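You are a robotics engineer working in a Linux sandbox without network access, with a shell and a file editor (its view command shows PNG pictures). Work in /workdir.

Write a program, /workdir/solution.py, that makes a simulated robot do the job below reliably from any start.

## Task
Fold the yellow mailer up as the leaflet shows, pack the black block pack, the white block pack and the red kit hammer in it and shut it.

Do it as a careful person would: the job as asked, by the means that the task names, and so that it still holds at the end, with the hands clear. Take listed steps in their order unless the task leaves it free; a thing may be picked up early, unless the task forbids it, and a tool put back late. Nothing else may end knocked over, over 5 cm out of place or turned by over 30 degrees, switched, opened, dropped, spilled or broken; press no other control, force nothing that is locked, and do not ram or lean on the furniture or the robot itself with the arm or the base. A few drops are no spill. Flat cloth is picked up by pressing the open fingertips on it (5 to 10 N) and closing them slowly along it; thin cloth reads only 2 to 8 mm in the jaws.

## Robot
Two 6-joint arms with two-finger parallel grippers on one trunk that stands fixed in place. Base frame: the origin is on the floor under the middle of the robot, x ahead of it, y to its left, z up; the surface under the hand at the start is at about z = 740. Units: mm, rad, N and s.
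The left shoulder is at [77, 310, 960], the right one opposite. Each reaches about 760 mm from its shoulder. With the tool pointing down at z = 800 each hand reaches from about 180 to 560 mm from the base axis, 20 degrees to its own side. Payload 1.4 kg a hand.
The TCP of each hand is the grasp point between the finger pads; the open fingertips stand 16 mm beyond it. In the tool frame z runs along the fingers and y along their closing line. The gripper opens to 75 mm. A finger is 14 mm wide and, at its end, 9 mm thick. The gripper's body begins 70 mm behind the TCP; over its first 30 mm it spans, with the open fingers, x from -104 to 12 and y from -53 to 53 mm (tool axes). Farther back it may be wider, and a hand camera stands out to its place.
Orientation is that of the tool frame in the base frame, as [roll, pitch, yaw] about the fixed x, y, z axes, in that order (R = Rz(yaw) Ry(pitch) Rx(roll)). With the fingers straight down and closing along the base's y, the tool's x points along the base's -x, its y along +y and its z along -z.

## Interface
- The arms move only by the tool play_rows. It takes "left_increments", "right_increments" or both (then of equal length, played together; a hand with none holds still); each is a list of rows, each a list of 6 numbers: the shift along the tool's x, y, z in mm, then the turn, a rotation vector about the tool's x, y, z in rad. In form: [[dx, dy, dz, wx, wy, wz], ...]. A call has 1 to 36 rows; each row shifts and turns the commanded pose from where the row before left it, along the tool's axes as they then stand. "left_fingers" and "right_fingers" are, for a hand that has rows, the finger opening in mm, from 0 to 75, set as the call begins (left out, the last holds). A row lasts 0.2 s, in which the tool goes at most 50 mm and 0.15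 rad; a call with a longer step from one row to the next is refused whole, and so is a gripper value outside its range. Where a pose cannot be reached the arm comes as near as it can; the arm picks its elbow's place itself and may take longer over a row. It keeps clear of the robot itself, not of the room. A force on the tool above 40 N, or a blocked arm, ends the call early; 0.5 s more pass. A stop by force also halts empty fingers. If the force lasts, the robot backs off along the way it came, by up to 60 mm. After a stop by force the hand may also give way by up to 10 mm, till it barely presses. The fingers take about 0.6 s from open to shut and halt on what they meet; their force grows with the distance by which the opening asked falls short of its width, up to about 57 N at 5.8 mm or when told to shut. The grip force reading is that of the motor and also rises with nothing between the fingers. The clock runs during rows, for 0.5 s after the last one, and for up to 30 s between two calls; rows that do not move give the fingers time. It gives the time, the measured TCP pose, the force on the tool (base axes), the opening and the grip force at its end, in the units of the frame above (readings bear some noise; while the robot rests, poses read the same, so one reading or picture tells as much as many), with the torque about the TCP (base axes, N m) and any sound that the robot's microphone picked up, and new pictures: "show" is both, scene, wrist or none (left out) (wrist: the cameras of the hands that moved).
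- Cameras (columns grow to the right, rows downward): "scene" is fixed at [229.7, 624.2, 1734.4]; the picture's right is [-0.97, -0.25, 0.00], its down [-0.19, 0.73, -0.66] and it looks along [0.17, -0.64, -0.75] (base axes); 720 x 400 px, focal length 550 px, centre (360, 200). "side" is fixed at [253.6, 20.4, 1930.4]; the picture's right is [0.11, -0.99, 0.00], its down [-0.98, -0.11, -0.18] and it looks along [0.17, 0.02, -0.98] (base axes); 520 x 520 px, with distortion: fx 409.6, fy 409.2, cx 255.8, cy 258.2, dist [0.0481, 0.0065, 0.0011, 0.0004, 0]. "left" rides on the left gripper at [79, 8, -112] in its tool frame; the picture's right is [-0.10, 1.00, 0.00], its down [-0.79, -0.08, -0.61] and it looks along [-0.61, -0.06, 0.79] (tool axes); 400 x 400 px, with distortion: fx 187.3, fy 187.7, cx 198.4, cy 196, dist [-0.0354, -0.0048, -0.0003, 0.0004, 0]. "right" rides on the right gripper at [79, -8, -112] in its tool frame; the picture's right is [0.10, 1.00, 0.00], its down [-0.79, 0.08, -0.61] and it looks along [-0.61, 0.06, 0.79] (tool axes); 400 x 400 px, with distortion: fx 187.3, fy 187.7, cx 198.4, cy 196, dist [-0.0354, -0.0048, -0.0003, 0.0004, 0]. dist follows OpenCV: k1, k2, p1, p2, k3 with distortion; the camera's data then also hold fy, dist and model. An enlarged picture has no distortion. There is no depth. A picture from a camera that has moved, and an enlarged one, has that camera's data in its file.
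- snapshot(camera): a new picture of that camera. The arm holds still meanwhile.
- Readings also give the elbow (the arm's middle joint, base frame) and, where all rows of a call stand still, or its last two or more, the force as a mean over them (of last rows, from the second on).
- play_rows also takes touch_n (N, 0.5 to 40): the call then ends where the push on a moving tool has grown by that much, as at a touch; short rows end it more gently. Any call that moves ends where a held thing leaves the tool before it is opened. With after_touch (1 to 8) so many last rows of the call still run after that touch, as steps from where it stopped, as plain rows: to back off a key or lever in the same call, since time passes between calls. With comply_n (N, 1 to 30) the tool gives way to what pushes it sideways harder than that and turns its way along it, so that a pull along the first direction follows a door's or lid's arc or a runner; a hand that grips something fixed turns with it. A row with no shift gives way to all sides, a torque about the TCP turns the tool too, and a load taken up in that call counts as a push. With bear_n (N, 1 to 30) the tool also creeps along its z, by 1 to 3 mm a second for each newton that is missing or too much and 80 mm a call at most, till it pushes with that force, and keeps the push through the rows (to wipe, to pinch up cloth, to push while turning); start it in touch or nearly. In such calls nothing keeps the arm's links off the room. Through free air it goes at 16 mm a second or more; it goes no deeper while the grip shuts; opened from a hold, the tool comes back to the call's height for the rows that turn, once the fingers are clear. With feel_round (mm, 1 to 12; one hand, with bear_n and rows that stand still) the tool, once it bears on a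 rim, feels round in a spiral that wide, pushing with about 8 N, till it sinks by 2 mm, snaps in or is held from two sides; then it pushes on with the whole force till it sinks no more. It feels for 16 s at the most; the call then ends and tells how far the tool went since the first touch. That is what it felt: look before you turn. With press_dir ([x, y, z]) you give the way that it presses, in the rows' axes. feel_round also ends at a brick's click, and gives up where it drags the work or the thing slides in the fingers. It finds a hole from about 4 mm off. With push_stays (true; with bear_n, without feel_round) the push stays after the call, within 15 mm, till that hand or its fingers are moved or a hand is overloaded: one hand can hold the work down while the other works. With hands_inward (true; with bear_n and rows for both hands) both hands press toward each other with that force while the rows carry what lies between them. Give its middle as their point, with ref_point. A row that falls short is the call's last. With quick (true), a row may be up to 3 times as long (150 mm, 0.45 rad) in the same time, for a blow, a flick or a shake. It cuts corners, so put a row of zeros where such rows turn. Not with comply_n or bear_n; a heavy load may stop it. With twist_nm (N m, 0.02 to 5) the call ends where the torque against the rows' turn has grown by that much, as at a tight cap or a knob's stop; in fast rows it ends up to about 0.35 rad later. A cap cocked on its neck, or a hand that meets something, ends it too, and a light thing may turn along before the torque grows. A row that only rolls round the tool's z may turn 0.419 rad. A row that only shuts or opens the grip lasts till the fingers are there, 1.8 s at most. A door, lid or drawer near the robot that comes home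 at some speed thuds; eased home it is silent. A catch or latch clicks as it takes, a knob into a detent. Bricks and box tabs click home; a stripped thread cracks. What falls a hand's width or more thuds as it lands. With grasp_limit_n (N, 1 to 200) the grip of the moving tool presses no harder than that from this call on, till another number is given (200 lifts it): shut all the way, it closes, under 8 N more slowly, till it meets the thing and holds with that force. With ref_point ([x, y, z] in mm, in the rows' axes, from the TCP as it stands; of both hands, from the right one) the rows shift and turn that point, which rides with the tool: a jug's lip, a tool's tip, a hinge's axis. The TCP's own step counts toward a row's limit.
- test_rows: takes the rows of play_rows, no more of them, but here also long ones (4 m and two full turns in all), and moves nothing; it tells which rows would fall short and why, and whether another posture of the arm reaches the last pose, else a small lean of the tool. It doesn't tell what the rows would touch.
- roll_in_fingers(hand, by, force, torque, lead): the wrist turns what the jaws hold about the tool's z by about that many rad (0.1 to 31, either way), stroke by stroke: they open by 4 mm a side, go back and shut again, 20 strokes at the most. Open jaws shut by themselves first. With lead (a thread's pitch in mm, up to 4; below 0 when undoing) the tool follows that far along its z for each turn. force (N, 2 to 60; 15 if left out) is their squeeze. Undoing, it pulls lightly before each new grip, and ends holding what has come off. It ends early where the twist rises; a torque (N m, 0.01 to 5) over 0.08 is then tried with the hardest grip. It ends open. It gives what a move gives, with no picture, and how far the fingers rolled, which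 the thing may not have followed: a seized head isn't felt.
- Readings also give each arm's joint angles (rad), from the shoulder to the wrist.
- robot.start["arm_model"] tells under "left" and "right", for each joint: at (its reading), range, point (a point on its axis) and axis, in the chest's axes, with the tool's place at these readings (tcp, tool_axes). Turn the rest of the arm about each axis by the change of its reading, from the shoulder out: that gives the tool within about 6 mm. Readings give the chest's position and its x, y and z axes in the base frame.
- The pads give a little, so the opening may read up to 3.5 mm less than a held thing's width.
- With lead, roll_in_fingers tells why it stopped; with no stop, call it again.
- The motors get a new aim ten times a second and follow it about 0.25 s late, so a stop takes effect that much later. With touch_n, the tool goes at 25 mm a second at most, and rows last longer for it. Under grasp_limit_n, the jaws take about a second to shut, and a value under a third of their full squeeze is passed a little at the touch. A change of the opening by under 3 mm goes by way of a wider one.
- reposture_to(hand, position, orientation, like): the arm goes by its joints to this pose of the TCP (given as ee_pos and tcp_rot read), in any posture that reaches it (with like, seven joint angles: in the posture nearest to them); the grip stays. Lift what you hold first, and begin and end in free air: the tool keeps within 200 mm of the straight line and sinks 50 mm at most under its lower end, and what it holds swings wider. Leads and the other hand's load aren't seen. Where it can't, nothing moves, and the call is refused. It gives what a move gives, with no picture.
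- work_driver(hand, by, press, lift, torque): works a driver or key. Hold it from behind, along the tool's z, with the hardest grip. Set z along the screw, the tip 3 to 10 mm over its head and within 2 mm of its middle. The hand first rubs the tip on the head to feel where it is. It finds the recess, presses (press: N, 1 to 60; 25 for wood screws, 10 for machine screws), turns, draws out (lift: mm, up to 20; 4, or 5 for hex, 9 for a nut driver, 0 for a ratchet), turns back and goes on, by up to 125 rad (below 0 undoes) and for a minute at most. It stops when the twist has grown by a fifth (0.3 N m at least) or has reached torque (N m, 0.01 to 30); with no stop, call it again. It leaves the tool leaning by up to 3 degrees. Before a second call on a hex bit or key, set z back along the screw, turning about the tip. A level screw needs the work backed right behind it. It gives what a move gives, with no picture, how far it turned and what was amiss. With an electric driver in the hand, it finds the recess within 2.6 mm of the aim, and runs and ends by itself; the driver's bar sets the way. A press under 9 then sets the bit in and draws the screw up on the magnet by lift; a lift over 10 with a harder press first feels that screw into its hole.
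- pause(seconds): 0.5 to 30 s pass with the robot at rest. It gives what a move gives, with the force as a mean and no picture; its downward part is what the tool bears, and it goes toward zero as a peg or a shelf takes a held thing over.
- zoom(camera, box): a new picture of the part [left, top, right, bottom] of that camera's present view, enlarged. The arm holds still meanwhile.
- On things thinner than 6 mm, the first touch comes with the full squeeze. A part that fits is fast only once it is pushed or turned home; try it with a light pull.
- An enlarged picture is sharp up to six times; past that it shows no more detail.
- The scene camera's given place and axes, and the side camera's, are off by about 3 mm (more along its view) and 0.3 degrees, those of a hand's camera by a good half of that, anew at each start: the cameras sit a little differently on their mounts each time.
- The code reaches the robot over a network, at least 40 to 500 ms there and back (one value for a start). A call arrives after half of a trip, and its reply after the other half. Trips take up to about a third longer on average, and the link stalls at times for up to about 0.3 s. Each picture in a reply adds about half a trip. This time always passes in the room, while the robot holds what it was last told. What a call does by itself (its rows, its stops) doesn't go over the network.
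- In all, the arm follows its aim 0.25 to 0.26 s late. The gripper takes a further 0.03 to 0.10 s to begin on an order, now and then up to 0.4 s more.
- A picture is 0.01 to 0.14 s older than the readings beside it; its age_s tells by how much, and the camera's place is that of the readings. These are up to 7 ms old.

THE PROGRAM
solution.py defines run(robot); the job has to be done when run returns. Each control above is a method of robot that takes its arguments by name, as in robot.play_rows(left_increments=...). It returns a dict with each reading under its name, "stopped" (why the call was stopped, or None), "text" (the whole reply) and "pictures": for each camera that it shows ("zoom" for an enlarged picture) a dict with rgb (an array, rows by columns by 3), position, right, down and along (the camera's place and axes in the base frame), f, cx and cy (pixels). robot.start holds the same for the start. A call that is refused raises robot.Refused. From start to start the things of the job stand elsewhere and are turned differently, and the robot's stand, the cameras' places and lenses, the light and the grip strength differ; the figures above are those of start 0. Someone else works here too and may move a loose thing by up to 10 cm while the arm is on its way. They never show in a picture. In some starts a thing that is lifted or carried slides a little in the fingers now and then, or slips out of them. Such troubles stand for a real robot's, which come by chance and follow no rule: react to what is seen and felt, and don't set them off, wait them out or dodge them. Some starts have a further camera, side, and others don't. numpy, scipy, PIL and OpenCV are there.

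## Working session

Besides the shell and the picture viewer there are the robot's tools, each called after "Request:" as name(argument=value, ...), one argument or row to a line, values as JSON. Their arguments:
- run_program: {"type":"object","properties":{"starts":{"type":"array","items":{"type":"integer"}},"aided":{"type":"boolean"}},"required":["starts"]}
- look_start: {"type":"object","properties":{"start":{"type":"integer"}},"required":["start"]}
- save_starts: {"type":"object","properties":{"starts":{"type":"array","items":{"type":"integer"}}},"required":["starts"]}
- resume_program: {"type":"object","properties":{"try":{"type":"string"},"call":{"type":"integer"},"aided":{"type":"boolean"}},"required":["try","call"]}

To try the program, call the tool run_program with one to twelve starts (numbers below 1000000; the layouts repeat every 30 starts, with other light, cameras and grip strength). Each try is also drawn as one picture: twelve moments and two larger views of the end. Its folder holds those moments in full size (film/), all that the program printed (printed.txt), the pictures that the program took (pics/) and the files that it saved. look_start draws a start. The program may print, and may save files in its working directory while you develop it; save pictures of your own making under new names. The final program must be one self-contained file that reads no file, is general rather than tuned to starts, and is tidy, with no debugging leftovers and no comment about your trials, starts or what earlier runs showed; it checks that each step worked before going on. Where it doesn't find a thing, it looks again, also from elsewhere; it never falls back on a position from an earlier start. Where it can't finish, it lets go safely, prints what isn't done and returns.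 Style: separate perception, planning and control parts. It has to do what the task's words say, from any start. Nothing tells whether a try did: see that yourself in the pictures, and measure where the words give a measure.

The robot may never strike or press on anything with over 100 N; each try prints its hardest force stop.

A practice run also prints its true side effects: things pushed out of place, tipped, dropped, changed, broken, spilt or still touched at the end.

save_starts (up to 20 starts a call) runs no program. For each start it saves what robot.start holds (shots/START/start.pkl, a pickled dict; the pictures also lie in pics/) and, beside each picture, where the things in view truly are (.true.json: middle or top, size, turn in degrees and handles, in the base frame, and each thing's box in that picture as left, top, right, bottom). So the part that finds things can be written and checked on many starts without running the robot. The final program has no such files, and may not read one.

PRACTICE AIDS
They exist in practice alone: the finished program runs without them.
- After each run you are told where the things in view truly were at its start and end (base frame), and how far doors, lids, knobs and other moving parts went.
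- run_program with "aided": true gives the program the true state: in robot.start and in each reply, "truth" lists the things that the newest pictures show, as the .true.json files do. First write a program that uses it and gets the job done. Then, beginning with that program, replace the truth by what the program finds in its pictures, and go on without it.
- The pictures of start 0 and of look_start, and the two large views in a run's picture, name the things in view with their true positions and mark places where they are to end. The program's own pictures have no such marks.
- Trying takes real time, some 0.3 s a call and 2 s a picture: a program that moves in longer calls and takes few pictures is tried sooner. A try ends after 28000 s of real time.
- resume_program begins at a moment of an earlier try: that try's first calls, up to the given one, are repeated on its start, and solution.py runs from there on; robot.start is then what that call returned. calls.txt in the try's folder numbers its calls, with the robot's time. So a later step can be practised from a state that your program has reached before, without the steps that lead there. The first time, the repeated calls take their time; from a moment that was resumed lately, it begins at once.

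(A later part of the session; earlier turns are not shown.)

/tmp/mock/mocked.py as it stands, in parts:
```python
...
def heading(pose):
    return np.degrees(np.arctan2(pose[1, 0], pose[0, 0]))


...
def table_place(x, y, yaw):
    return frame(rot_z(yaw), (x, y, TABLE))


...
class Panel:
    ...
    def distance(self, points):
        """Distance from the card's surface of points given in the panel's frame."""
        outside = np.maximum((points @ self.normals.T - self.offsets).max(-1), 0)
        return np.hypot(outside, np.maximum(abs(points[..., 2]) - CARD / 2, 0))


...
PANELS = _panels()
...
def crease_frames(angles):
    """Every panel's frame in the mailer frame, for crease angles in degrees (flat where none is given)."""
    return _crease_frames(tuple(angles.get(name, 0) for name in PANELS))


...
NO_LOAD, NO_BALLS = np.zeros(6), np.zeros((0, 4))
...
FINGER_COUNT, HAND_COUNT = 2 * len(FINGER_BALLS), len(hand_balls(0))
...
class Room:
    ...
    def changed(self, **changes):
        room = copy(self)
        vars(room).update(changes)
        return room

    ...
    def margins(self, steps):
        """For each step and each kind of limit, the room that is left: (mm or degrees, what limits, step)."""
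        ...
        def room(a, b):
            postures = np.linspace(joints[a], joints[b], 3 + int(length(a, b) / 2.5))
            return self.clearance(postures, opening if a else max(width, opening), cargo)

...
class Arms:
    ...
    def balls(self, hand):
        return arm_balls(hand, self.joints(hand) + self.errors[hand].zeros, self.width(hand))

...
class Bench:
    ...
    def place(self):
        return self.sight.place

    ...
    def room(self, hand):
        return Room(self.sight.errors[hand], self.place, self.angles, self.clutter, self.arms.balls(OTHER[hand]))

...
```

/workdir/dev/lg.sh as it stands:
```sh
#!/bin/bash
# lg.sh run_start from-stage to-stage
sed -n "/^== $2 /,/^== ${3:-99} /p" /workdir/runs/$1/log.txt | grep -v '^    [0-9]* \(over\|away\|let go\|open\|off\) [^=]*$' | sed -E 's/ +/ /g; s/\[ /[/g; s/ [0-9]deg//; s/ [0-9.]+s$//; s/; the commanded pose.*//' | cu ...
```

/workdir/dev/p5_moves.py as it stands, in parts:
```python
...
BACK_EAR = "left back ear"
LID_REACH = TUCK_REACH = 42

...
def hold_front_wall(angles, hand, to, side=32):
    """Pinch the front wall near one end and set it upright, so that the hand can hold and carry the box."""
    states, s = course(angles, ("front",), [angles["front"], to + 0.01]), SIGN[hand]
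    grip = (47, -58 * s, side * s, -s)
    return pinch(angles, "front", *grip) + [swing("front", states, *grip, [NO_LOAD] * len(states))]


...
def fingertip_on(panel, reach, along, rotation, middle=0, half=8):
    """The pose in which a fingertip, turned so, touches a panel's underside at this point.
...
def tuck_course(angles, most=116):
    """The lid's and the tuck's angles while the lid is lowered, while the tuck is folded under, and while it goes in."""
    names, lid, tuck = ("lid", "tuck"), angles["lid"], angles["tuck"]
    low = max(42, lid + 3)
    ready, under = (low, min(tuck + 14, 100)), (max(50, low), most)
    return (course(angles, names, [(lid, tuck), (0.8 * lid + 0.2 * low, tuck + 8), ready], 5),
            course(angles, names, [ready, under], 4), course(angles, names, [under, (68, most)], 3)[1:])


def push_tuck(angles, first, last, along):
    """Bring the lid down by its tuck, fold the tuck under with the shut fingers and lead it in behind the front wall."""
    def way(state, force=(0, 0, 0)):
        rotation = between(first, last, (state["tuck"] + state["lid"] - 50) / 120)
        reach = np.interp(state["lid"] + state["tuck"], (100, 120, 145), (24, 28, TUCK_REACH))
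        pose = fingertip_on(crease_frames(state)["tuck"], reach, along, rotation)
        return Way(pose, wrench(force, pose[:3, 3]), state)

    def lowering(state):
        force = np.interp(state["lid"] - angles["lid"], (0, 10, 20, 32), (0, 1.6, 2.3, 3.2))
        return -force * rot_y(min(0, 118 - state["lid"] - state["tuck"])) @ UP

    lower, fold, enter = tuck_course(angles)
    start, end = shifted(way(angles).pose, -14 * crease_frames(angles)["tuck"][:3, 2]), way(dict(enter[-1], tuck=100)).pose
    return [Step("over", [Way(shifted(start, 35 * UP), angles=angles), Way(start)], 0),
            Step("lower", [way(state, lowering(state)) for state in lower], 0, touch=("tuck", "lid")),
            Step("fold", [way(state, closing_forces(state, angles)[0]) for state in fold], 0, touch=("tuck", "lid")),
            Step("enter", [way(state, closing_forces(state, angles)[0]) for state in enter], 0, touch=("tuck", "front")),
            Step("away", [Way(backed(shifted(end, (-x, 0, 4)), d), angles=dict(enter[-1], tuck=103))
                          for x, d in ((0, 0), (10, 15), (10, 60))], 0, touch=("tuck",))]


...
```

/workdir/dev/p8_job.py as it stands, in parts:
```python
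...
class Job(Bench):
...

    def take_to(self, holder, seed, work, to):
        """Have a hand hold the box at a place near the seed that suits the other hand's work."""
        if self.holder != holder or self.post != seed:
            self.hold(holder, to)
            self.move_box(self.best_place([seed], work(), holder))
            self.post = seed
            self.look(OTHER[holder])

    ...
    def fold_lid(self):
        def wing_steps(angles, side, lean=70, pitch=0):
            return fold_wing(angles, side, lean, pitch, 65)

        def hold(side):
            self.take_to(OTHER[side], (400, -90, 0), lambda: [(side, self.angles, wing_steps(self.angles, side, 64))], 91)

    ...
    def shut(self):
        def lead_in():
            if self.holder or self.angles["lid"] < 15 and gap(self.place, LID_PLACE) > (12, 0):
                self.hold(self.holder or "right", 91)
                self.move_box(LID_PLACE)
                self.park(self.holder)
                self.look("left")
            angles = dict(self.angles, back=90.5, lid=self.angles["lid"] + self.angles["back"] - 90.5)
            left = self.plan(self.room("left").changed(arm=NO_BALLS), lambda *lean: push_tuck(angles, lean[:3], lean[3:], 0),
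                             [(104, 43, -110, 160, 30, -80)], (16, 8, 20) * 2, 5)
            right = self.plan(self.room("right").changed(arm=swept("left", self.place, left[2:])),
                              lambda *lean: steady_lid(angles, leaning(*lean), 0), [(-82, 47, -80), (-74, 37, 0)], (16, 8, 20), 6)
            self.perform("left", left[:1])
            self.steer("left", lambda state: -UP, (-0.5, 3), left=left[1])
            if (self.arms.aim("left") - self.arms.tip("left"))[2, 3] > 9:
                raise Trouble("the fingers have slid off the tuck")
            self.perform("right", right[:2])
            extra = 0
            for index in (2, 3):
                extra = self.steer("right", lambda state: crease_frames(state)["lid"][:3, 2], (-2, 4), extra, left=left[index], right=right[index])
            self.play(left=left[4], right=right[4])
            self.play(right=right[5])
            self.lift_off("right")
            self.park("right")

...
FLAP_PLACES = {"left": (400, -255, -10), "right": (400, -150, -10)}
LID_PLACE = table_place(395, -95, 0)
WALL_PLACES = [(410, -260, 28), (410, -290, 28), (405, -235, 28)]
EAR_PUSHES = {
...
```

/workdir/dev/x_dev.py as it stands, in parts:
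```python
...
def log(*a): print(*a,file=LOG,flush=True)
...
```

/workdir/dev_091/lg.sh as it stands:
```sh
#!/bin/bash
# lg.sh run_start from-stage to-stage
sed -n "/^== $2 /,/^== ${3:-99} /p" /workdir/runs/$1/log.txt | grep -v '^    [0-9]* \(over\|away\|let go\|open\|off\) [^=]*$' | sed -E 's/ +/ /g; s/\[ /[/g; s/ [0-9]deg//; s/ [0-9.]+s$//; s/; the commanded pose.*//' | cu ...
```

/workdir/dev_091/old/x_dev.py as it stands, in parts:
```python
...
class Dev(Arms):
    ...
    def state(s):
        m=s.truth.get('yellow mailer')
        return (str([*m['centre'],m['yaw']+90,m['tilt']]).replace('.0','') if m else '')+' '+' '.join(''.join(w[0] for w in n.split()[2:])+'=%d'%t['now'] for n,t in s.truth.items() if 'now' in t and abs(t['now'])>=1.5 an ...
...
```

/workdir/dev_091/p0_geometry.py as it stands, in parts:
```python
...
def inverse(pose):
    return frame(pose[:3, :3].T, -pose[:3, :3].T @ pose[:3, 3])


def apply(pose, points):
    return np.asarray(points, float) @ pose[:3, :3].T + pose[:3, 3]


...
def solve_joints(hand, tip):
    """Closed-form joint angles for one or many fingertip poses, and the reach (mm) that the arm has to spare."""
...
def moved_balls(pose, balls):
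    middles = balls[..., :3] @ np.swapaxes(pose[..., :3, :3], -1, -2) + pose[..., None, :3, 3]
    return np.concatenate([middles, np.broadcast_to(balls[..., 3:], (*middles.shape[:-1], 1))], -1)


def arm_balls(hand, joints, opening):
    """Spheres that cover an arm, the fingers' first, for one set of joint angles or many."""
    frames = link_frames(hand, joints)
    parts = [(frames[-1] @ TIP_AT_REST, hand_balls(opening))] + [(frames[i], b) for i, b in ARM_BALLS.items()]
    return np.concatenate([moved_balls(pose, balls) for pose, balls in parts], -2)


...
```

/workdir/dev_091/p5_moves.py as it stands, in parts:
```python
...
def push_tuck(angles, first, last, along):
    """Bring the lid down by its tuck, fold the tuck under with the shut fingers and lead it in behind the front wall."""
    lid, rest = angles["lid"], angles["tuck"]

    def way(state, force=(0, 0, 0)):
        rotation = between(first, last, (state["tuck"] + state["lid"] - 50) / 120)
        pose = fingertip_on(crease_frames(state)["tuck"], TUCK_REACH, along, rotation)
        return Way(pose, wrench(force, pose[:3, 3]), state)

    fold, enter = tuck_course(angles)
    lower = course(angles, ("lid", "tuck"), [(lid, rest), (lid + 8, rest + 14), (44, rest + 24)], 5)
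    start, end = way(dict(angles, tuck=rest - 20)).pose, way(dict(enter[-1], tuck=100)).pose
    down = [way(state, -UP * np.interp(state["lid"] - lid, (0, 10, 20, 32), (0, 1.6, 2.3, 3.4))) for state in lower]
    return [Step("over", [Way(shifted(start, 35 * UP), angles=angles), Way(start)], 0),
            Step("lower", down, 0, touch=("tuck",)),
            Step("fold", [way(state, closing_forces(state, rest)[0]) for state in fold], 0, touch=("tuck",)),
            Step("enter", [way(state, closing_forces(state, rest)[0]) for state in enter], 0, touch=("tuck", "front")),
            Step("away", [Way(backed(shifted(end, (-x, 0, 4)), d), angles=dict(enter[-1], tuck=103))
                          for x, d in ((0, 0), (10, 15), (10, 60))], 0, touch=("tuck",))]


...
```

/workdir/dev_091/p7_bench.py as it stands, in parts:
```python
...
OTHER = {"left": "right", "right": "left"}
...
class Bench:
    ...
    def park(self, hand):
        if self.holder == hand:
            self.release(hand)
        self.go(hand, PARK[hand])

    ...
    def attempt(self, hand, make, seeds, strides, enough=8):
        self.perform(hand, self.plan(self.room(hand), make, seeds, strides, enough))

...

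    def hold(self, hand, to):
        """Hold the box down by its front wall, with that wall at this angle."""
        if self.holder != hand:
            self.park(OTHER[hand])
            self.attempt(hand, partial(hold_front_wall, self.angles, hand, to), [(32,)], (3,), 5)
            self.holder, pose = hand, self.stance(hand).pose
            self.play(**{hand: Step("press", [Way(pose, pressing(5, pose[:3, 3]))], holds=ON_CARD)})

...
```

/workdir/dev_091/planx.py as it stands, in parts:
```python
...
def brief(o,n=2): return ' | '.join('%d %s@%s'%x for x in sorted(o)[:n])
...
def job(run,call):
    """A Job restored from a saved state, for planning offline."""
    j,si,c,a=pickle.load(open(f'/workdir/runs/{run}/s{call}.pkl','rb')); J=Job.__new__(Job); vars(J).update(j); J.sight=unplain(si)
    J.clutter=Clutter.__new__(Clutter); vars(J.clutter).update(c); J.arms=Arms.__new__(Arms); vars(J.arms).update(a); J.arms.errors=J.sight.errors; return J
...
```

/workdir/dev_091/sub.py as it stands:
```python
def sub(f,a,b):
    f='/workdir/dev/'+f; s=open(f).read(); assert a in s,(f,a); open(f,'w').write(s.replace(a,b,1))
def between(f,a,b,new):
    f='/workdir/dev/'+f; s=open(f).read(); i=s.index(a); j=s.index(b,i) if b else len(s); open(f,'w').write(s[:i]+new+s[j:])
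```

```bash
cd /workdir/runs; for d in 091_start* 092_start*; do awk -v d=$d '/^==/{st=$2} /TEXT/&&!/heard/{ $1=""; t=$0; getline; print d, "st"st, t, "@", $2,$3}' $d/log.txt; done | sed -E 's/; the commanded pose.*@/ @/' | cut -c1-150 | head -70
```

```text
091_start17 st6  254 stopped in row 1 (left hand): the held thing left the tool @ roll l
091_start5 st6  277 stopped in row 1 (left hand): the held thing left the tool @ roll l
092_start0 st11  561 the right forearm leant on something, up to 6 N @ swing l
092_start0 st11  571 the right forearm leant on something, up to 8 N @ squeeze l
092_start1 st11  467 the right forearm leant on something, up to 6 N @ swing l
092_start1 st11  477 the right forearm leant on something, up to 6 N @ squeeze l
092_start13 st11  408 the right forearm leant on something, up to 10 N @ swing l
092_start13 st11  418 the right forearm leant on something, up to 8 N @ squeeze l
092_start14 st9  353 stopped in row 9 (left hand): the held thing left the tool @ TROUBLE stopped
092_start14 st11  452 the right forearm leant on something, up to 6 N @ swing l
092_start14 st11  462 the right forearm leant on something, up to 6 N @ squeeze l
092_start16 st11  448 the right forearm leant on something, up to 8 N @ swing l
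092_start16 st11  458 the right forearm leant on something, up to 7 N @ squeeze l
092_start17 st2  110 stopped in row 13 (right hand): the held thing left the tool @ swing r
092_start17 st11  447 the right forearm leant on something, up to 11 N @ swing l
092_start17 st11  457 the right forearm leant on something, up to 7 N @ squeeze l
092_start2 st11  408 the right forearm leant on something, up to 6 N @ swing l
092_start2 st11  418 the right forearm leant on something, up to 7 N @ squeeze l
092_start7 st11  434 the right forearm leant on something, up to 7 N @ swing l
092_start8 st2  119 right hand out of reach, approached as far as the arm can: row 2 (row 2: the arm would meet the robot's body; short by 6.0 mm and 
092_start8 st2  120 right hand out of reach, approached as far as the arm can: row 1 (row 1: the arm would meet the robot's body; short by 4.0 mm and 
092_start8 st2  121 right hand out of reach, approached as far as the arm can: row 1 (row 1: the arm would meet the robot's body; short by 7.0 mm and 
092_start8 st7  371 right hand out of reach, approached as far as the arm can: row 12 (row 12: the arm would meet the robot's body; short by 5.0 mm an
092_start8 st11  503 the right forearm leant on something, up to 6 N @ swing l
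092_start8 st11  513 the right forearm leant on something, up to 6 N @ squeeze l
092_start9 st11  447 the right forearm leant on something, up to 6 N @ swing l
092_start9 st11  457 the right forearm leant on something, up to 8 N @ squeeze l
```

```bash
cd /workdir/dev; cat > /tmp/w.py <<'E'
exec(open('/workdir/dev/planx.py').read())
J=job('092_start0',567); b=moved_balls(inverse(J.place),J.arms.balls('right')).reshape(-1,4); print(len(b),FINGER_COUNT,HAND_COUNT)
for L,T in ((-6,63),(4,62),(0,77),(14,73),(4,50)):
    fr=crease_frames(dict(J.angles,back=90,lid=L,tuck=T)); d=PANELS['tuck'].distance(apply(inverse(fr['tuck']),b[:,:3]))-b[:,3]; i=d.argsort()[:2]; print(L,T,d[i],i,b[i])
for side in (32,38,44,50):
    st=hold_front_wall(J.angles,'right',91,side); p=J.place@st[-1].ways[-1].pose
    b=moved_balls(inverse(J.place),arm_balls('right',solve_joints('right',p[None])[0],3)).reshape(-1,4)
    print(side,[round(float((PANELS['tuck'].distance(apply(inverse(crease_frames(dict(J.angles,back=90,lid=L,tuck=T))['tuck']),b[:,:3]))-b[:,3]).min())) for L,T in ((-6,63),(4,62),(0,77),(14,73))],brief(J.room('right').changed(arm=NO_BALLS).margins(st)))
E
OMP_NUM_THREADS=1 python3 /tmp/w.py; grep -n 'def hand_balls' -A22 p0_geometry.py; ./lg.sh 092_start13 11 12 | grep -A22 'plan l .-32'
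```

```text
71 34 56
-6 63 [-12.8  25.9] [69 68] [[   7.4  -92.7  236.7   36. ]
 [ -30.5 -103.9  230.3   36. ]]
4 62 [-24.2   2.4] [69 68] [[   7.4  -92.7  236.7   36. ]
 [ -30.5 -103.9  230.3   36. ]]
0 77 [-14.9   9.1] [69 68] [[   7.4  -92.7  236.7   36. ]
 [ -30.5 -103.9  230.3   36. ]]
14 73 [-2.7 -0.5] [68 69] [[ -30.5 -103.9  230.3   36. ]
 [   7.4  -92.7  236.7   36. ]]
4 50 [-29.2   7.7] [69 68] [[   7.4  -92.7  236.7   36. ]
 [ -30.5 -103.9  230.3   36. ]]
32 [-16, -21, -12, -1] -4 tuck@swing | 4 tuck@close
38 [-1, -8, -4, 4] 7 tuck@swing | 9 right inner@close
44 [18, 12, 13, 14] 4 right top@swing | 4 right top@close
50 [40, 33, 33, 15] 0 right top@swing | 0 right top@close
254:def hand_balls(opening):
255-    """Spheres (x, y, z, radius) that cover a gripper, in the fingertips' frame."""
256-    finger = FINGER_BALLS + (0, opening / 2, 0, 0)
257-    return np.vstack([finger, finger * (1, -1, 1, 1), BODY_BALLS])
258-
259-
260-def moved_balls(pose, balls):
261-    middles = balls[..., :3] @ np.swapaxes(pose[..., :3, :3], -1, -2) + pose[..., None, :3, 3]
262-    return np.concatenate([middles, np.broadcast_to(balls[..., 3:], (*middles.shape[:-1], 1))], -1)
263-
264-
265-def arm_balls(hand, joints, opening):
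266-    """Spheres that cover an arm, the fingers' first, for one set of joint angles or many."""
267-    frames = link_frames(hand, joints)
268-    parts = [(frames[-1] @ TIP_AT_REST, hand_balls(opening))] + [(frames[i], b) for i, b in ARM_BALLS.items()]
269-    return np.concatenate([moved_balls(pose, balls) for pose, balls in parts], -2)
270-
271-
272-def ball_gap(a, b):
273-    a, b = a.reshape(-1, 4), b.reshape(-1, 4)
274-    return (cdist(a[:, :3], b[:, :3]) - a[:, None, 3] - b[None, :, 3]).min()
 plan l [-32] 5 tuck@squeeze | 9 tuck@close
 403 down l [80 71 227] err [-2 1 -1] w 60.0 
 404 close l [73 70 224] err [-9 0 -5] w 2.0 B=86 T=27
 405 squeeze l [59 68 225] err [-2 -2 -2] w 2.0 L=6 T=24
 407 swing l [114 72 185] err [0 2 4] w 2.0 L=-22 T=117
 TEXT 408 the right forearm leant on something, up to 10 N
 408 swing l [47 80 210] err [5 10 0] w 2.0 L=1 T=78 M(-4,13,4.0)
 409 let go l [42 71 207] err [0 1 -3] w 39.5 L=-2 T=70 M(-1,10,3.0)
414 t1056 look l (403,-85,1.9) 0.88 d(-0,-3,-0.9) T=69[70]
 plan l [70 0] 5 left wing@push | 7 tuck@squeeze
 417 push l [76 71 138] err [-3 -6 -3] w 66.1 L=-5 lw=126
 TEXT 418 the right forearm leant on something, up to 8 N
 418 squeeze l [72 76 139] err [3 0 -2] w 5.3 L=4 T=63 lw=172 M(1,4,2.9)
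 419 open l [77 75 141] err [-2 -1 -1] w 66.0 L=-3 lw=123 M(3,2,0.9)
 420 away l [75 149 144] err [-4 -1 -8] w 66.0 lw=94
424 t1083 look l (408,-86,2.3) 0.83 d(1,-2,-0.5) T=63[63] lw=93[94]
== 12 shutting the lid call 424 t1083 cpu135
```

```bash
cd /workdir/dev; cat > /tmp/e.py <<'E'
import sys; sys.path.insert(0,'/workdir/dev')
from sub import *
sub('p5_moves.py','''        reach = np.interp(state["lid"] + state["tuck"], (100, 120, 145), (24, 28, TUCK_REACH))
        pose = fingertip_on(crease_frames(state)["tuck"], reach, along, rotation)
''','''        pose = fingertip_on(crease_frames(state)["tuck"], TUCK_REACH, along, rotation)
''')
sub('p5_moves.py','LID_REACH = TUCK_REACH = 42','LID_REACH, TUCK_REACH = 42, 40')
sub('p5_moves.py','min(0, 118 - state["lid"] - state["tuck"])','min(0, 114 - state["lid"] - state["tuck"])')
sub('p5_moves.py','(0.8 * lid + 0.2 * low, tuck + 8), ready]','(0.8 * lid + 0.2 * low, tuck + 13), ready]')
sub('p5_moves.py','min(tuck + 14, 100))','min(tuck + 17, 100))')
sub('p5_moves.py','for state in lower], 0, touch=("tuck", "lid")),','for state in lower], 0, touch=("tuck",)),')
sub('p5_moves.py','for state in fold], 0, touch=("tuck", "lid")),','for state in fold], 0, touch=("tuck",)),')
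sub('p7_bench.py','''    def hold(self, hand, to):
        """Hold the box down by its front wall, with that wall at this angle."""
        if self.holder != hand:
            self.park(OTHER[hand])
            self.attempt(hand, partial(hold_front_wall, self.angles, hand, to), [(32,)], (3,), 5)
''','''    def hold(self, hand, to, side=32):
        """Hold the box down by its front wall, with that wall at this angle and the fingers slanted by about `side`."""
        if self.holder != hand:
            self.park(OTHER[hand])
            self.attempt(hand, partial(hold_front_wall, self.angles, hand, to), [(side,)], (3 if side < 35 else 0,), 5)
''')
sub('p8_job.py','''    def take_to(self, holder, seed, work, to):''','''    def take_to(self, holder, seed, work, *grip):''')
sub('p8_job.py','''            self.hold(holder, to)
''','''            self.hold(holder, *grip)
''')
sub('p8_job.py','''wing_steps(self.angles, side, 64))], 91)''','''wing_steps(self.angles, side, 64))], *LID_HOLD)''')
sub('p8_job.py','''self.hold(self.holder or "right", 91)''','''self.hold(self.holder or "right", *LID_HOLD)''')
sub('p8_job.py','''LID_PLACE = table_place(395, -95, 0)
''','''LID_PLACE, LID_HOLD = table_place(395, -95, 0), (91, 42)
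''')
E
python3 /tmp/e.py; cat > /tmp/w.py <<'E'
exec(open('/workdir/dev/planx.py').read())
for run in ('092_start0','092_start13','092_start8','092_start7'):
  calls=[int(l.split()[0]) for l in open(f'/workdir/runs/{run}/log.txt').read().split('== 11')[1].split('== 12')[0].split('\n') if ' look ' in l]
  c0=int(open(f'/workdir/runs/{run}/log.txt').read().split('== 11')[1].split('call ')[1].split()[0])
  for call,h in ((c0,'left'),(calls[1],'right'),(calls[-1],'right')):
    J=job(run,call); o=[]
    for side in (32,40,42,44):
        st=hold_front_wall(J.angles,h,91,side); p=J.place@st[-1].ways[-1].pose
        b=moved_balls(inverse(J.place),arm_balls(h,solve_joints(h,p[None])[0],3)).reshape(-1,4)
        o.append('%d: %d, %s'%(side,min((PANELS['tuck'].distance(apply(inverse(crease_frames(dict(J.angles,back=90,lid=L,tuck=T))['tuck']),b[:,:3]))-b[:,3]).min() for L,T in ((-6,63),(4,62),(0,77),(14,73))),brief(J.room(h).changed(arm=NO_BALLS).margins(st),1)))
    print(run,call,h,np.round(J.place[:2,3]),round(heading(J.place)),' ; '.join(o))
E
OMP_NUM_THREADS=1 python3 /tmp/w.py
```

```text
092_start0 514 left [ 381. -145.] -17 32: -15, 10 front@close ; 40: -9, 8 left top@swing ; 42: -6, 6 left top@swing ; 44: -1, 4 left top@swing
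092_start0 537 right [391. -60.] -8 32: -12, 10 front@close ; 40: -9, 7 right top@down ; 42: -5, 5 right top@down ; 44: -1, 4 right top@down
092_start0 577 right [407. -90.] 2 32: -20, 0 tuck@swing ; 40: -1, 7 right top@swing ; 42: 5, 6 right top@swing ; 44: 11, 4 right top@swing
092_start13 361 left [380. -96.] -18 32: -17, 10 front@swing ; 40: -9, 8 left top@swing ; 42: -3, 6 left top@swing ; 44: 1, 4 left top@swing
092_start13 384 right [401. -54.] -8 32: -12, 10 front@swing ; 40: -9, 8 right top@swing ; 42: -5, 6 right top@swing ; 44: -1, 4 right top@swing
092_start13 424 right [408. -86.] 2 32: -20, -3 tuck@swing ; 40: -1, 7 right top@swing ; 42: 4, 6 right top@swing ; 44: 11, 4 right top@swing
092_start8 456 left [ 353. -166.] -25 32: -17, 10 front@close ; 40: -9, 8 left top@swing ; 42: -3, 6 left top@swing ; 44: 1, 4 left top@swing
092_start8 479 right [352. -93.] -17 32: -5, 10 front@close ; 40: -4, 8 right top@swing ; 42: -2, 6 right top@swing ; 44: 0, 4 right top@swing
092_start8 519 right [ 403. -127.] 2 32: -19, 2 tuck@swing ; 40: 7, 7 right top@swing ; 42: 14, 6 right top@swing ; 44: 14, 4 right top@swing
092_start7 387 left [ 386. -145.] -16 32: -15, 10 front@swing ; 40: -9, 8 left top@swing ; 42: -6, 6 left top@swing ; 44: -2, 4 left top@swing
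092_start7 410 right [ 396. -125.] -17 32: -12, 10 front@close ; 40: -9, 8 right top@swing ; 42: -5, 6 right top@swing ; 44: -1, 4 right top@swing
092_start7 450 right [ 406. -125.] 1 32: -20, -20 tuck@close ; 40: 4, 4 right top@down ; 42: 12, 2 right top@down ; 44: 14, 0 right top@down
```

```bash
cd /workdir/dev; grep -h -B0 'plan . \[[0-9.]*\] .*\(front@close\|front@swing\|@down\)' ../runs/09[012]_start*/log.txt | awk '{print $3}' | sort | uniq -c | sort -rn | head -8; cat > /tmp/e.py <<'E'
import sys; sys.path.insert(0,'/workdir/dev')
from sub import *
sub('p7_bench.py','[(side,)], (3 if side < 35 else 0,), 5)','[(side,)], (2,), 0)')
sub('p8_job.py','''wing_steps(self.angles, side, 64))], *LID_HOLD)''','''wing_steps(self.angles, side, 64))], 91, SLANTS[OTHER[side]])''')
sub('p8_job.py','''self.hold(self.holder or "right", *LID_HOLD)''','''self.hold(self.holder or "right", 91, SLANTS["right"])''')
sub('p8_job.py','''LID_PLACE, LID_HOLD = table_place(395, -95, 0), (91, 42)
''','''LID_PLACE = table_place(395, -95, 0)
SLANTS = {"left": 32, "right": 43}
''')
E
python3 /tmp/e.py; cat mock.py | head -60; (LAST=12 timeout 500 python3 mock.py 0 2>&1 | tail -25 | cut -c1-160)
```

```text
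    231 
    181 [32]
     43 []
      4 [29.]
      1 [26.]
      1 [24.]
      1 [23.]
      1 [20.]
import sys,os,glob,json,pickle,time
os.makedirs('/tmp/mock',exist_ok=True); os.chdir('/tmp/mock')
src=''.join(open(f).read() for f in sorted(glob.glob('/workdir/dev/p[0-9]_*.py')))+open('/workdir/dev/x_dev.py').read()
open('/tmp/mock/mocked.py','w').write(src); exec(compile(src,'/tmp/mock/mocked.py','exec'))
LOG=sys.stdout
class Fake(DevArms):
    def call(s,control,**k):
        s.n+=1
        if control=='pause': s.reply['time']+=k['seconds']
        if control=='play_rows':
            s.reply['time']+=.7+.2*max(len(k.get(h+'_increments',())) for h in HANDS)
            for h in HANDS:
                if h+'_fingers' in k: s.reply[h+'_width']=k[h+'_fingers']
                for r in k.get(h+'_increments',()): assert np.linalg.norm(r[:3])<50 and np.linalg.norm(r[3:])<.15,('row',r)
                if reach_margin(h,s.command[h])<2: log('   REACH',h[0],s.n,'%.0f'%reach_margin(h,s.command[h]))
        return dict(s.reply,stopped=None,text='')
    def joints(s,h): return solve_joints(h,s.aim(h))[0]
    def play(s,place,**steps):
        steps={h:copy(st) for h,st in steps.items()}; w={h:st.width for h,st in steps.items()}
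        for st in steps.values(): st.holds=None
        super().play(place,**steps)
        for h in w:
            if w[h] is not None: s.reply[h+'_width']=w[h]
        if any(st.name=='seat' for st in steps.values()) : s.heard+='click click'
        if any(st.name=='press' and st.ways[-1].pose[2,3]>70 for st in steps.values()) : s.heard+='click'
    def realign(s,h): pass
    def snapshot(s,c): s.reply['time']+=.5
Arms=Fake
class Mock(Dev):
    def save(s,n): pass
    def zoom(s,*a): pass
    def survey(s):
        m=s.T['yellow mailer']; s.sight.place=table_place(*m['centre'][:2],m['yaw']+90)
        s.clutter=Clutter(s.first_views,s.place); 
        for h in HANDS: s.arms.glide(h,[PARK[h]])
        s.lying={n:frame(rot_z(s.T[n]['yaw']),(*s.T[n]['centre'][:2],748)) for n in ITEMS}
        def find(item,view,ground,middle,reach):
            n=[k for k,v in ITEMS.items() if v is item][0]
            return (s.lying[n] if reach!=25 else frame(origin=(*middle,ground))),1
        Item.find=find
        log('start',pl(s.place),s.clutter.edge,s.clutter.back)
    def play(s,**steps):
        super().play(**steps)
        for st in steps.values():
            if st.name=='pull':
                d=s.place[:3,:3]@(st.ways[-1].pose-st.ways[0].pose)[:3,3]; p=s.arms.tip('left'); n=min(s.lying,key=lambda n:np.linalg.norm((s.lying[n]-p)[:3,3])); s.lying[n]=shifted(s.lying[n],40*unit(d)); log('PULL',n)
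    def look(s,hand,count=2):
        a=s.sight.angles
        if s.arms.heard.count('click'): pass
        if s.real_looks:
            for p in telling_views(s.room(hand),s.mounts[hand],s.arms.aim(hand),s.sight.loosened(s.worked).mailer_variance(),count): s.picture_from(hand,p)
        if s.real_looks: log(s.arms.n,'look',hand[0],pl(s.place),' '.join('%s=%.0f'%(short(n),a[n]) for n in s.worked)); s.worked=set()
class R: pass
def mock(k,real=True,last=99,cls=Mock):
    r=R(); r.start=pickle.load(open(f'/workdir/shots/{k}/start.pkl','rb')); d=cls(r); d.real_looks=real
    d.T={t['name']:t for f in glob.glob(f'/workdir/shots/{k}/pics/*.true.json') for t in json.load(open(f))['things']}
    d.recover=lambda t,h:(log('TROUBLE',t),1/0); d.work(0,last); return d
if __name__=='__main__':
    for k in sys.argv[1:]: log('#### start',k); mock(int(k),len(sys.argv)<3,int(os.environ.get('LAST',99)))
#### start 0
== 0 finding the mailer call 0 t0 cpu0
start (382,-214,-8.0) 260.0 810.0
== 1 bringing the blank into reach call 2 t4 cpu0
  place (335,-255,-8.0) slide 33  1.3s
9 look r (335,-255,-8.0) 
18 look r (335,-255,-8.0) lbe=28
  place (410,-260,28.0) slide 6 0 the arm's softness@span | 1 reach@span 14.2s
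31 look l (410,-260,28.0) lbe=49
== 2 folding up the front wall call 31 t80 cpu21
42 look r (410,-260,28.0) F=18
54 look l (410,-260,28.0) F=49
66 look l (410,-260,28.0) lfe=-13 rfe=-13 F=86
== 3 folding up the back wall call 66 t181 cpu30
  plan l [22] 3 table@swing | 3 table@swing 0.2s
89 look l (410,-260,28.0) B=89 lbe=-8 rbe=-22 lw=0 L=0 rw=0
== 4 folding the right ears in call 89 t261 cpu32
  place (336,-191,-14.0) slide 3  3.5s
   REACH l 97 0
100 look r (336,-191,-14.0) 
  plan r [68.  5.  0. 74. 30.  0.] -26 the robot@over | -13 the robot@push 9.6s
TROUBLE the right hand has no room for 'over' because of the robot
FAILED ZeroDivisionError('division by zero') 
```

```bash
cd /workdir/dev; for k in 0 1 7 8 9 14 17 2 13 16; do echo "## $k"; grep -B4 TROUBLE ../runs/092_start$k/log.txt | awk -v lim=$(grep '^== 12' ../runs/092_start$k/log.txt | sed -E 's/.*call ([0-9]+).*/\1/') '{n=($1=="TEXT")?$2:$1; if(n+0>lim) exit; print}' | sed -E 's/ +/ /g; s/\[ /[/g; s/ [0-9]+deg//; s/ [0-9.]+s$//' | cut -c1-130; done
```

```text
## 0
 173 carry l [-30 210 68] err [1 -8 2] w 2.2 rfe=-10 M(-8,128,-38.5)
 174 level l [-68 60 46] err [0 2 -3] w 2.2 M(-1,3,-0.3)
178 t454 look r (347,-186,-16.4) 0.88 d(2,-1,0.2) rfe=-11[-10]
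 plan r [68. 5. 0. 74. 30. 0.] -26 the robot@over | -7 the robot@push
178 TROUBLE the right hand has no room for 'over' because of the robot
--
 268 over l [7 281 43] err [15 -1 7] w 0.0 F=86 B=90 lo=-7 M(-22,17,8.5)
 269 under l [17 255 37] err [25 20 1] w 0.0 F=90 lo=-1 M(-22,-2,5.5)
 270 level r [-90 -61 46] err [-22 -7 -3] w 2.1 F=92 lo=9 lt=8 li=8 ro=0 M(-29,3,4.5)
 271 roll l [24 186 123] err [32 5 13] w 0.0 lo=51
271 TROUBLE the left hand is held back
--
 382 roll r [-12 -97 29] err [-4 4 -1] w 27.5 ri=58
 383 squeeze r [-12 -100 30] err [-4 5 1] w 16.9 rt=79 ri=90
 384 again r [-12 -101 31] err [-4 4 -3] w 14.2 rt=73 ri=99
 385 grip r [-12 -101 31] err [-4 4 -3] w 14.1 
385 TROUBLE the right fingers do not hold what they should
--
## 1
 296 roll r [-21 -107 24] err [-13 -6 -6] w 27.2 
 297 squeeze r [-18 -106 25] err [-10 -1 -4] w 2.1 M(2,-1,0.7)
 298 again r [-9 -104 33] err [-1 1 0] w 12.8 
 299 grip r [-9 -105 33] err [-1 0 0] w 2.7 
299 TROUBLE the right fingers do not hold what they should
--
## 7
 164 carry l [-9 196 69] err [-2 -14 3] w 2.5 rfe=-10 ro=7 M(-0,111,-50.1)
 165 level l [-67 60 51] err [1 2 2] w 2.5 F=92 lo=5 lt=7 li=5 M(5,6,0.7)
169 t441 look r (359,-188,-16.5) 0.86 d(1,1,-1.0) F=90[93] lo=1[5] lt=2[7] li=1[5] rbe=-25
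 plan r [52. 36. 138. 106. 53. 180.] -4 right front ear@over | -1 the robot@over
169 TROUBLE the right hand has no room for 'over' because of right front ear
--
## 8
 TEXT 121 right hand out of reach, approached as far as the arm can: row 1 (row 1: the arm would meet the robot's body; short by 7
 121 close r [-129 -20 44] err [-11 15 31] w 18.2 
 122 squeeze r [-123 -19 65] err [-14 16 29] w 0.0 
 123 squeeze r [-100 -19 84] err [-14 16 32] w 0.0 
123 TROUBLE the right fingers do not hold what they should
--
 326 roll r [-10 -122 116] err [-2 8 3] w 75.1 
 327 roll r [-16 -97 92] err [-8 3 -1] w 75.1 
 328 roll r [-18 -89 59] err [-10 0 -4] w 75.1 
 329 roll r [-26 -106 30] err [-18 -5 -10] w 75.1 
329 TROUBLE the right hand is held back
--
## 9
 find black (246,-366,22.0) z748 fit 0.28 true (292,278,756,-103)
 find black (302,280,84.0) z748 fit 0.67 true (292,278,756,-103)
 find black (295,280,77.0) z748 fit 0.84 true (292,278,756,-103)
 plan l [] -4 the robot@away | -4 the robot@down
334 TROUBLE the left hand has no room for 'away' because of the robot
--
## 14
 350 down l [25 289 10] err [-1 0 -3] w 75.0 
 351 close l [25 289 10] err [0 0 -3] w 52.9 
 352 lift l [22 288 65] err [-3 -1 -9] w 52.9 
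 TEXT 353 stopped in row 9 (left hand): the held thing left the tool; the commanded pose is now the measured one
353 TROUBLE stopped in row 9 (left hand): the held thing left the tool; the commanded pose is now the measured one
--
## 17
 108 squeeze r [-122 -53 27] err [-13 4 -9] w 8.5 F=26 M(2,2,0.4)
 109 squeeze r [-98 -57 45] err [-12 1 -6] w 3.9 F=44 M(12,2,2.4)
 TEXT 110 stopped in row 13 (right hand): the held thing left the tool; the commanded pose is now the measured one
 110 swing r [-93 -53 43] err [0 0 0] w 0.2 F=25 M(22,0,4.4)
110 TROUBLE stopped in row 13 (right hand): the held thing left the tool; the commanded pose is now the measured one
--
## 2
## 13
## 16
```

```bash
cd /workdir/dev; for r in ../runs/09[12]_start*; do echo "$(basename $r) $(./lg.sh $(basename $r) 3 5 | grep -o 'look l ([^)]*)\|place.*' | head -2 | tr '\n' ' ' | cut -c1-120)"; done; ./lg.sh 092_start0 6 7 | grep -v MOVED | sed -n 1,14p; ./lg.sh 092_start1 7 8 | grep -v MOVED | head -32;  ./lg.sh 092_start8 7 8 | grep -v MOVED | head -30
```

```text
091_start10 look l (393,-279,17.9) place (344,-191,-14.0) slide 1 2 clutter@over | 5 left front ear@squeeze 
091_start11 look l (398,-217,28.7) place (392,-255,-10.0) slide 8 2 clutter@over | 4 tuck@roll 
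091_start12 look l (400,-251,22.1) place (396,-223,-10.0) slide 6 
091_start14 look l (401,-266,17.7) place (384,-195,-13.0) slide 3 
091_start15 look l (399,-237,18.0) place (400,-243,-10.0) slide 11 
091_start16 
091_start17 look l (392,-241,18.7) place (400,-247,-10.0) slide 13 
091_start18 look l (387,-250,19.6) place (400,-247,-10.0) slide 8 
091_start19 look l (413,-226,25.9) look l (400,-228,16.3) 
091_start3 look l (383,-251,21.3) place (400,-247,-10.0) slide 6 
091_start5 look l (405,-228,33.1) place (400,-255,-10.0) slide 5 0 tuck@roll | 0 tuck@roll 
091_start9 look l (398,-221,19.6) place (400,-247,-10.0) slide 13 
092_start0 look l (405,-280,22.0) place (336,-191,-17.0) slide -4 2 clutter@over | 4 the robot@tip 
092_start1 look l (390,-276,19.8) place (368,-191,-13.0) slide 2 2 clutter@over | 5 left front ear@squeeze 
092_start13 look l (396,-215,22.2) place (400,-247,-10.0) slide 13 
092_start14 look l (400,-272,17.9) place (376,-191,-14.0) slide 1 
092_start16 look l (395,-237,23.2) place (396,-247,-10.0) slide 10 
092_start17 look l (405,-240,21.3) place (400,-247,-10.0) slide 8 
092_start2 look l (406,-225,18.1) place (400,-247,-10.0) slide 12 
092_start4 look l (420,-255,30.8) place (336,-191,-16.0) slide 1 2 clutter@over | 5 left front ear@squeeze 
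092_start6 look l (389,-229,17.1) place (400,-247,-10.0) slide 11 
092_start7 look l (428,-258,34.6) place (336,-191,-17.0) slide -7 0 tuck@roll | 0 tuck@again 
092_start8 look l (402,-216,20.2) place (400,-243,-10.0) slide 7 2 clutter@over | 4 tuck@roll 
092_start9 look l (401,-222,19.3) place (400,-247,-10.0) slide 13 
== 6 rolling the left wall into its slots call 260 t724 cpu107
 plan l [114. 92. 80.] 4 left wing@over | 5 left wing@nudge
 263 nudge l [81 132 133] err [0 1 1] w 0.0 B=92 L=2 lw=2
 plan l [0. 28. -8.] 6 left inner@squeeze | 6 left top@ease
 265 tip r [-70 -67 56] err [-2 -3 -1] w 2.6 ro=9 M(-1,3,1.5)
 REALIGN 267 left
 268 over l [7 281 43] err [15 -1 7] w 0.0 F=86 B=90 lo=-7 M(-22,17,8.5)
 269 under l [17 255 37] err [25 20 1] w 0.0 F=90 lo=-1 M(-22,-2,5.5)
 270 level r [-90 -61 46] err [-22 -7 -3] w 2.1 F=92 lo=9 lt=8 li=8 ro=0 M(-29,3,4.5)
 271 roll l [24 186 123] err [32 5 13] w 0.0 lo=51
271 TROUBLE the left hand is held back
283 t780 look l (354,-265,-10.7) 0.76 d(-1,-4,-0.1) F=79[78] B=86[86] lo=17[18] rfe=80[76]
 plan r [29.] 7 reach@over | 10 front@close
 286 over r [-80 -77 78] err [2 -2 0] w 36.2 F=78 B=86 rfe=76 M(1,4,0.1)
== 7 rolling the right wall into its slots call 267 t746 cpu106
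 plan l [32] 10 front@swing | 10 front@close
 273 down l [-71 61 51] err [-3 3 3] w 35.8 
 274 close l [-69 60 52] err [-1 2 4] w 2.3 M(2,2,0.2)
 275 swing l [-65 58 54] err [1 0 5] w 2.3 M(3,-2,0.2)
 276 press l [-66 58 51] err [-1 0 3] w 2.3 F=90
 place (400,-150,-10.0) slide 52 3 left top@tip | 5 right front ear@squeeze
 277 tip l [-66 57 52] err [0 -1 4] w 2.3 
 278 carry l [-84 160 51] err [0 0 3] w 2.3 M(-17,99,-0.8)
 279 level l [-66 58 50] err [0 0 2] w 2.3 M(1,-3,-0.8)
283 t780 look r (402,-150,-10.4) 0.79 d(1,3,0.3) lt=84[81]
 plan r [0 24 -8] 6 right inner@squeeze | 6 right inner@roll
 284 tip l [-70 69 55] err [-1 1 -2] w 2.3 M(-3,3,-0.3)
 287 under r [-7 -242 35] err [1 -8 -1] w 0.0 
 288 level l [-68 53 58] err [1 -4 9] w 2.3 M(1,-5,-0.3)
 289 roll r [-8 -178 114] err [0 3 5] w 0.0 
 290 roll r [-8 -178 115] err [0 4 5] w 75.0 
 291 roll r [-11 -122 116] err [-3 7 3] w 75.0 
 292 roll r [-14 -98 92] err [-6 2 -1] w 75.0 
 293 roll r [-16 -89 60] err [-8 0 -3] w 75.0 
 294 roll r [-25 -105 32] err [-17 -4 -8] w 75.0 
 295 roll r [-24 -104 27] err [-16 -4 -7] w 49.9 
 296 roll r [-21 -107 24] err [-13 -6 -6] w 27.2 
 297 squeeze r [-18 -106 25] err [-10 -1 -4] w 2.1 M(2,-1,0.7)
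 298 again r [-9 -104 33] err [-1 1 0] w 12.8 
 299 grip r [-9 -105 33] err [-1 0 0] w 2.7 
299 TROUBLE the right fingers do not hold what they should
313 t837 look r (407,-150,-9.4) 0.82 d(3,2,0.3) lt=84[81] ro=-3[0] rt=45[1] ri=-41
 plan l [32] 10 front@swing | 10 front@close
 317 down l [-70 61 53] err [-3 3 4] w 36.1 
 318 close l [-69 61 53] err [-3 3 5] w 2.2 
 319 swing l [-67 60 53] err [-2 2 5] w 2.2 M(-0,-5,-0.3)
== 7 rolling the right wall into its slots call 302 t845 cpu128
 plan l [32] 10 front@swing | 10 front@close
 308 down l [-71 60 53] err [-1 2 5] w 35.9 
 309 close l [-69 59 54] err [0 1 6] w 2.2 
 310 swing l [-63 56 57] err [3 -2 9] w 2.2 M(1,-4,-0.2)
 311 press l [-62 57 52] err [3 -1 4] w 2.2 F=90
 place (396,-118,-13.0) slide 16 3 left top@tip | 5 right front ear@squeeze
 312 tip l [-63 56 54] err [3 -2 6] w 2.2 
 313 carry l [-95 184 53] err [3 -2 5] w 2.2 M(-34,119,-3.2)
 314 level l [-64 57 52] err [2 -1 4] w 2.2 M(1,-5,-0.2)
318 t883 look r (396,-123,-13.1) 0.75 d(-0,1,0.0) F=90[90] lt=84[91] li=96[89]
 plan r [0. 28. -8.] 4 right front ear@squeeze | 5 right front ear@ease
 319 tip l [-68 73 55] err [-1 1 -2] w 2.2 M(-4,5,-0.0)
 321 over r [-7 -283 39] err [1 -1 3] w 0.0 L=0
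 322 under r [-6 -242 32] err [2 -7 -4] w 0.0 M(-1,9,1.0)
 323 level l [-62 56 60] err [4 -6 11] w 2.2 ro=3 M(1,-6,-0.0)
 324 roll r [-6 -179 112] err [2 3 3] w 0.0 
 325 roll r [-8 -178 114] err [0 4 3] w 75.1 
 326 roll r [-10 -122 116] err [-2 8 3] w 75.1 
 327 roll r [-16 -97 92] err [-8 3 -1] w 75.1 
 328 roll r [-18 -89 59] err [-10 0 -4] w 75.1 
 329 roll r [-26 -106 30] err [-18 -5 -10] w 75.1 
329 TROUBLE the right hand is held back
343 t939 look r (397,-129,-13.6) 0.81 d(2,1,-0.5) lt=84[91] li=96[89] rt=47[0] ri=-43[0]
 plan l [32] 10 front@swing | 10 front@close
 347 down l [-65 57 53] err [1 -1 5] w 36.2 
 348 close l [-65 57 54] err [1 -1 6] w 2.1 
 349 swing l [-65 58 53] err [1 0 5] w 2.1 
 350 press l [-65 58 53] err [0 0 4] w 2.1 
 place (400,-126,-12.0) slide 23 3 left top@tip | 5 right front ear@squeeze
```

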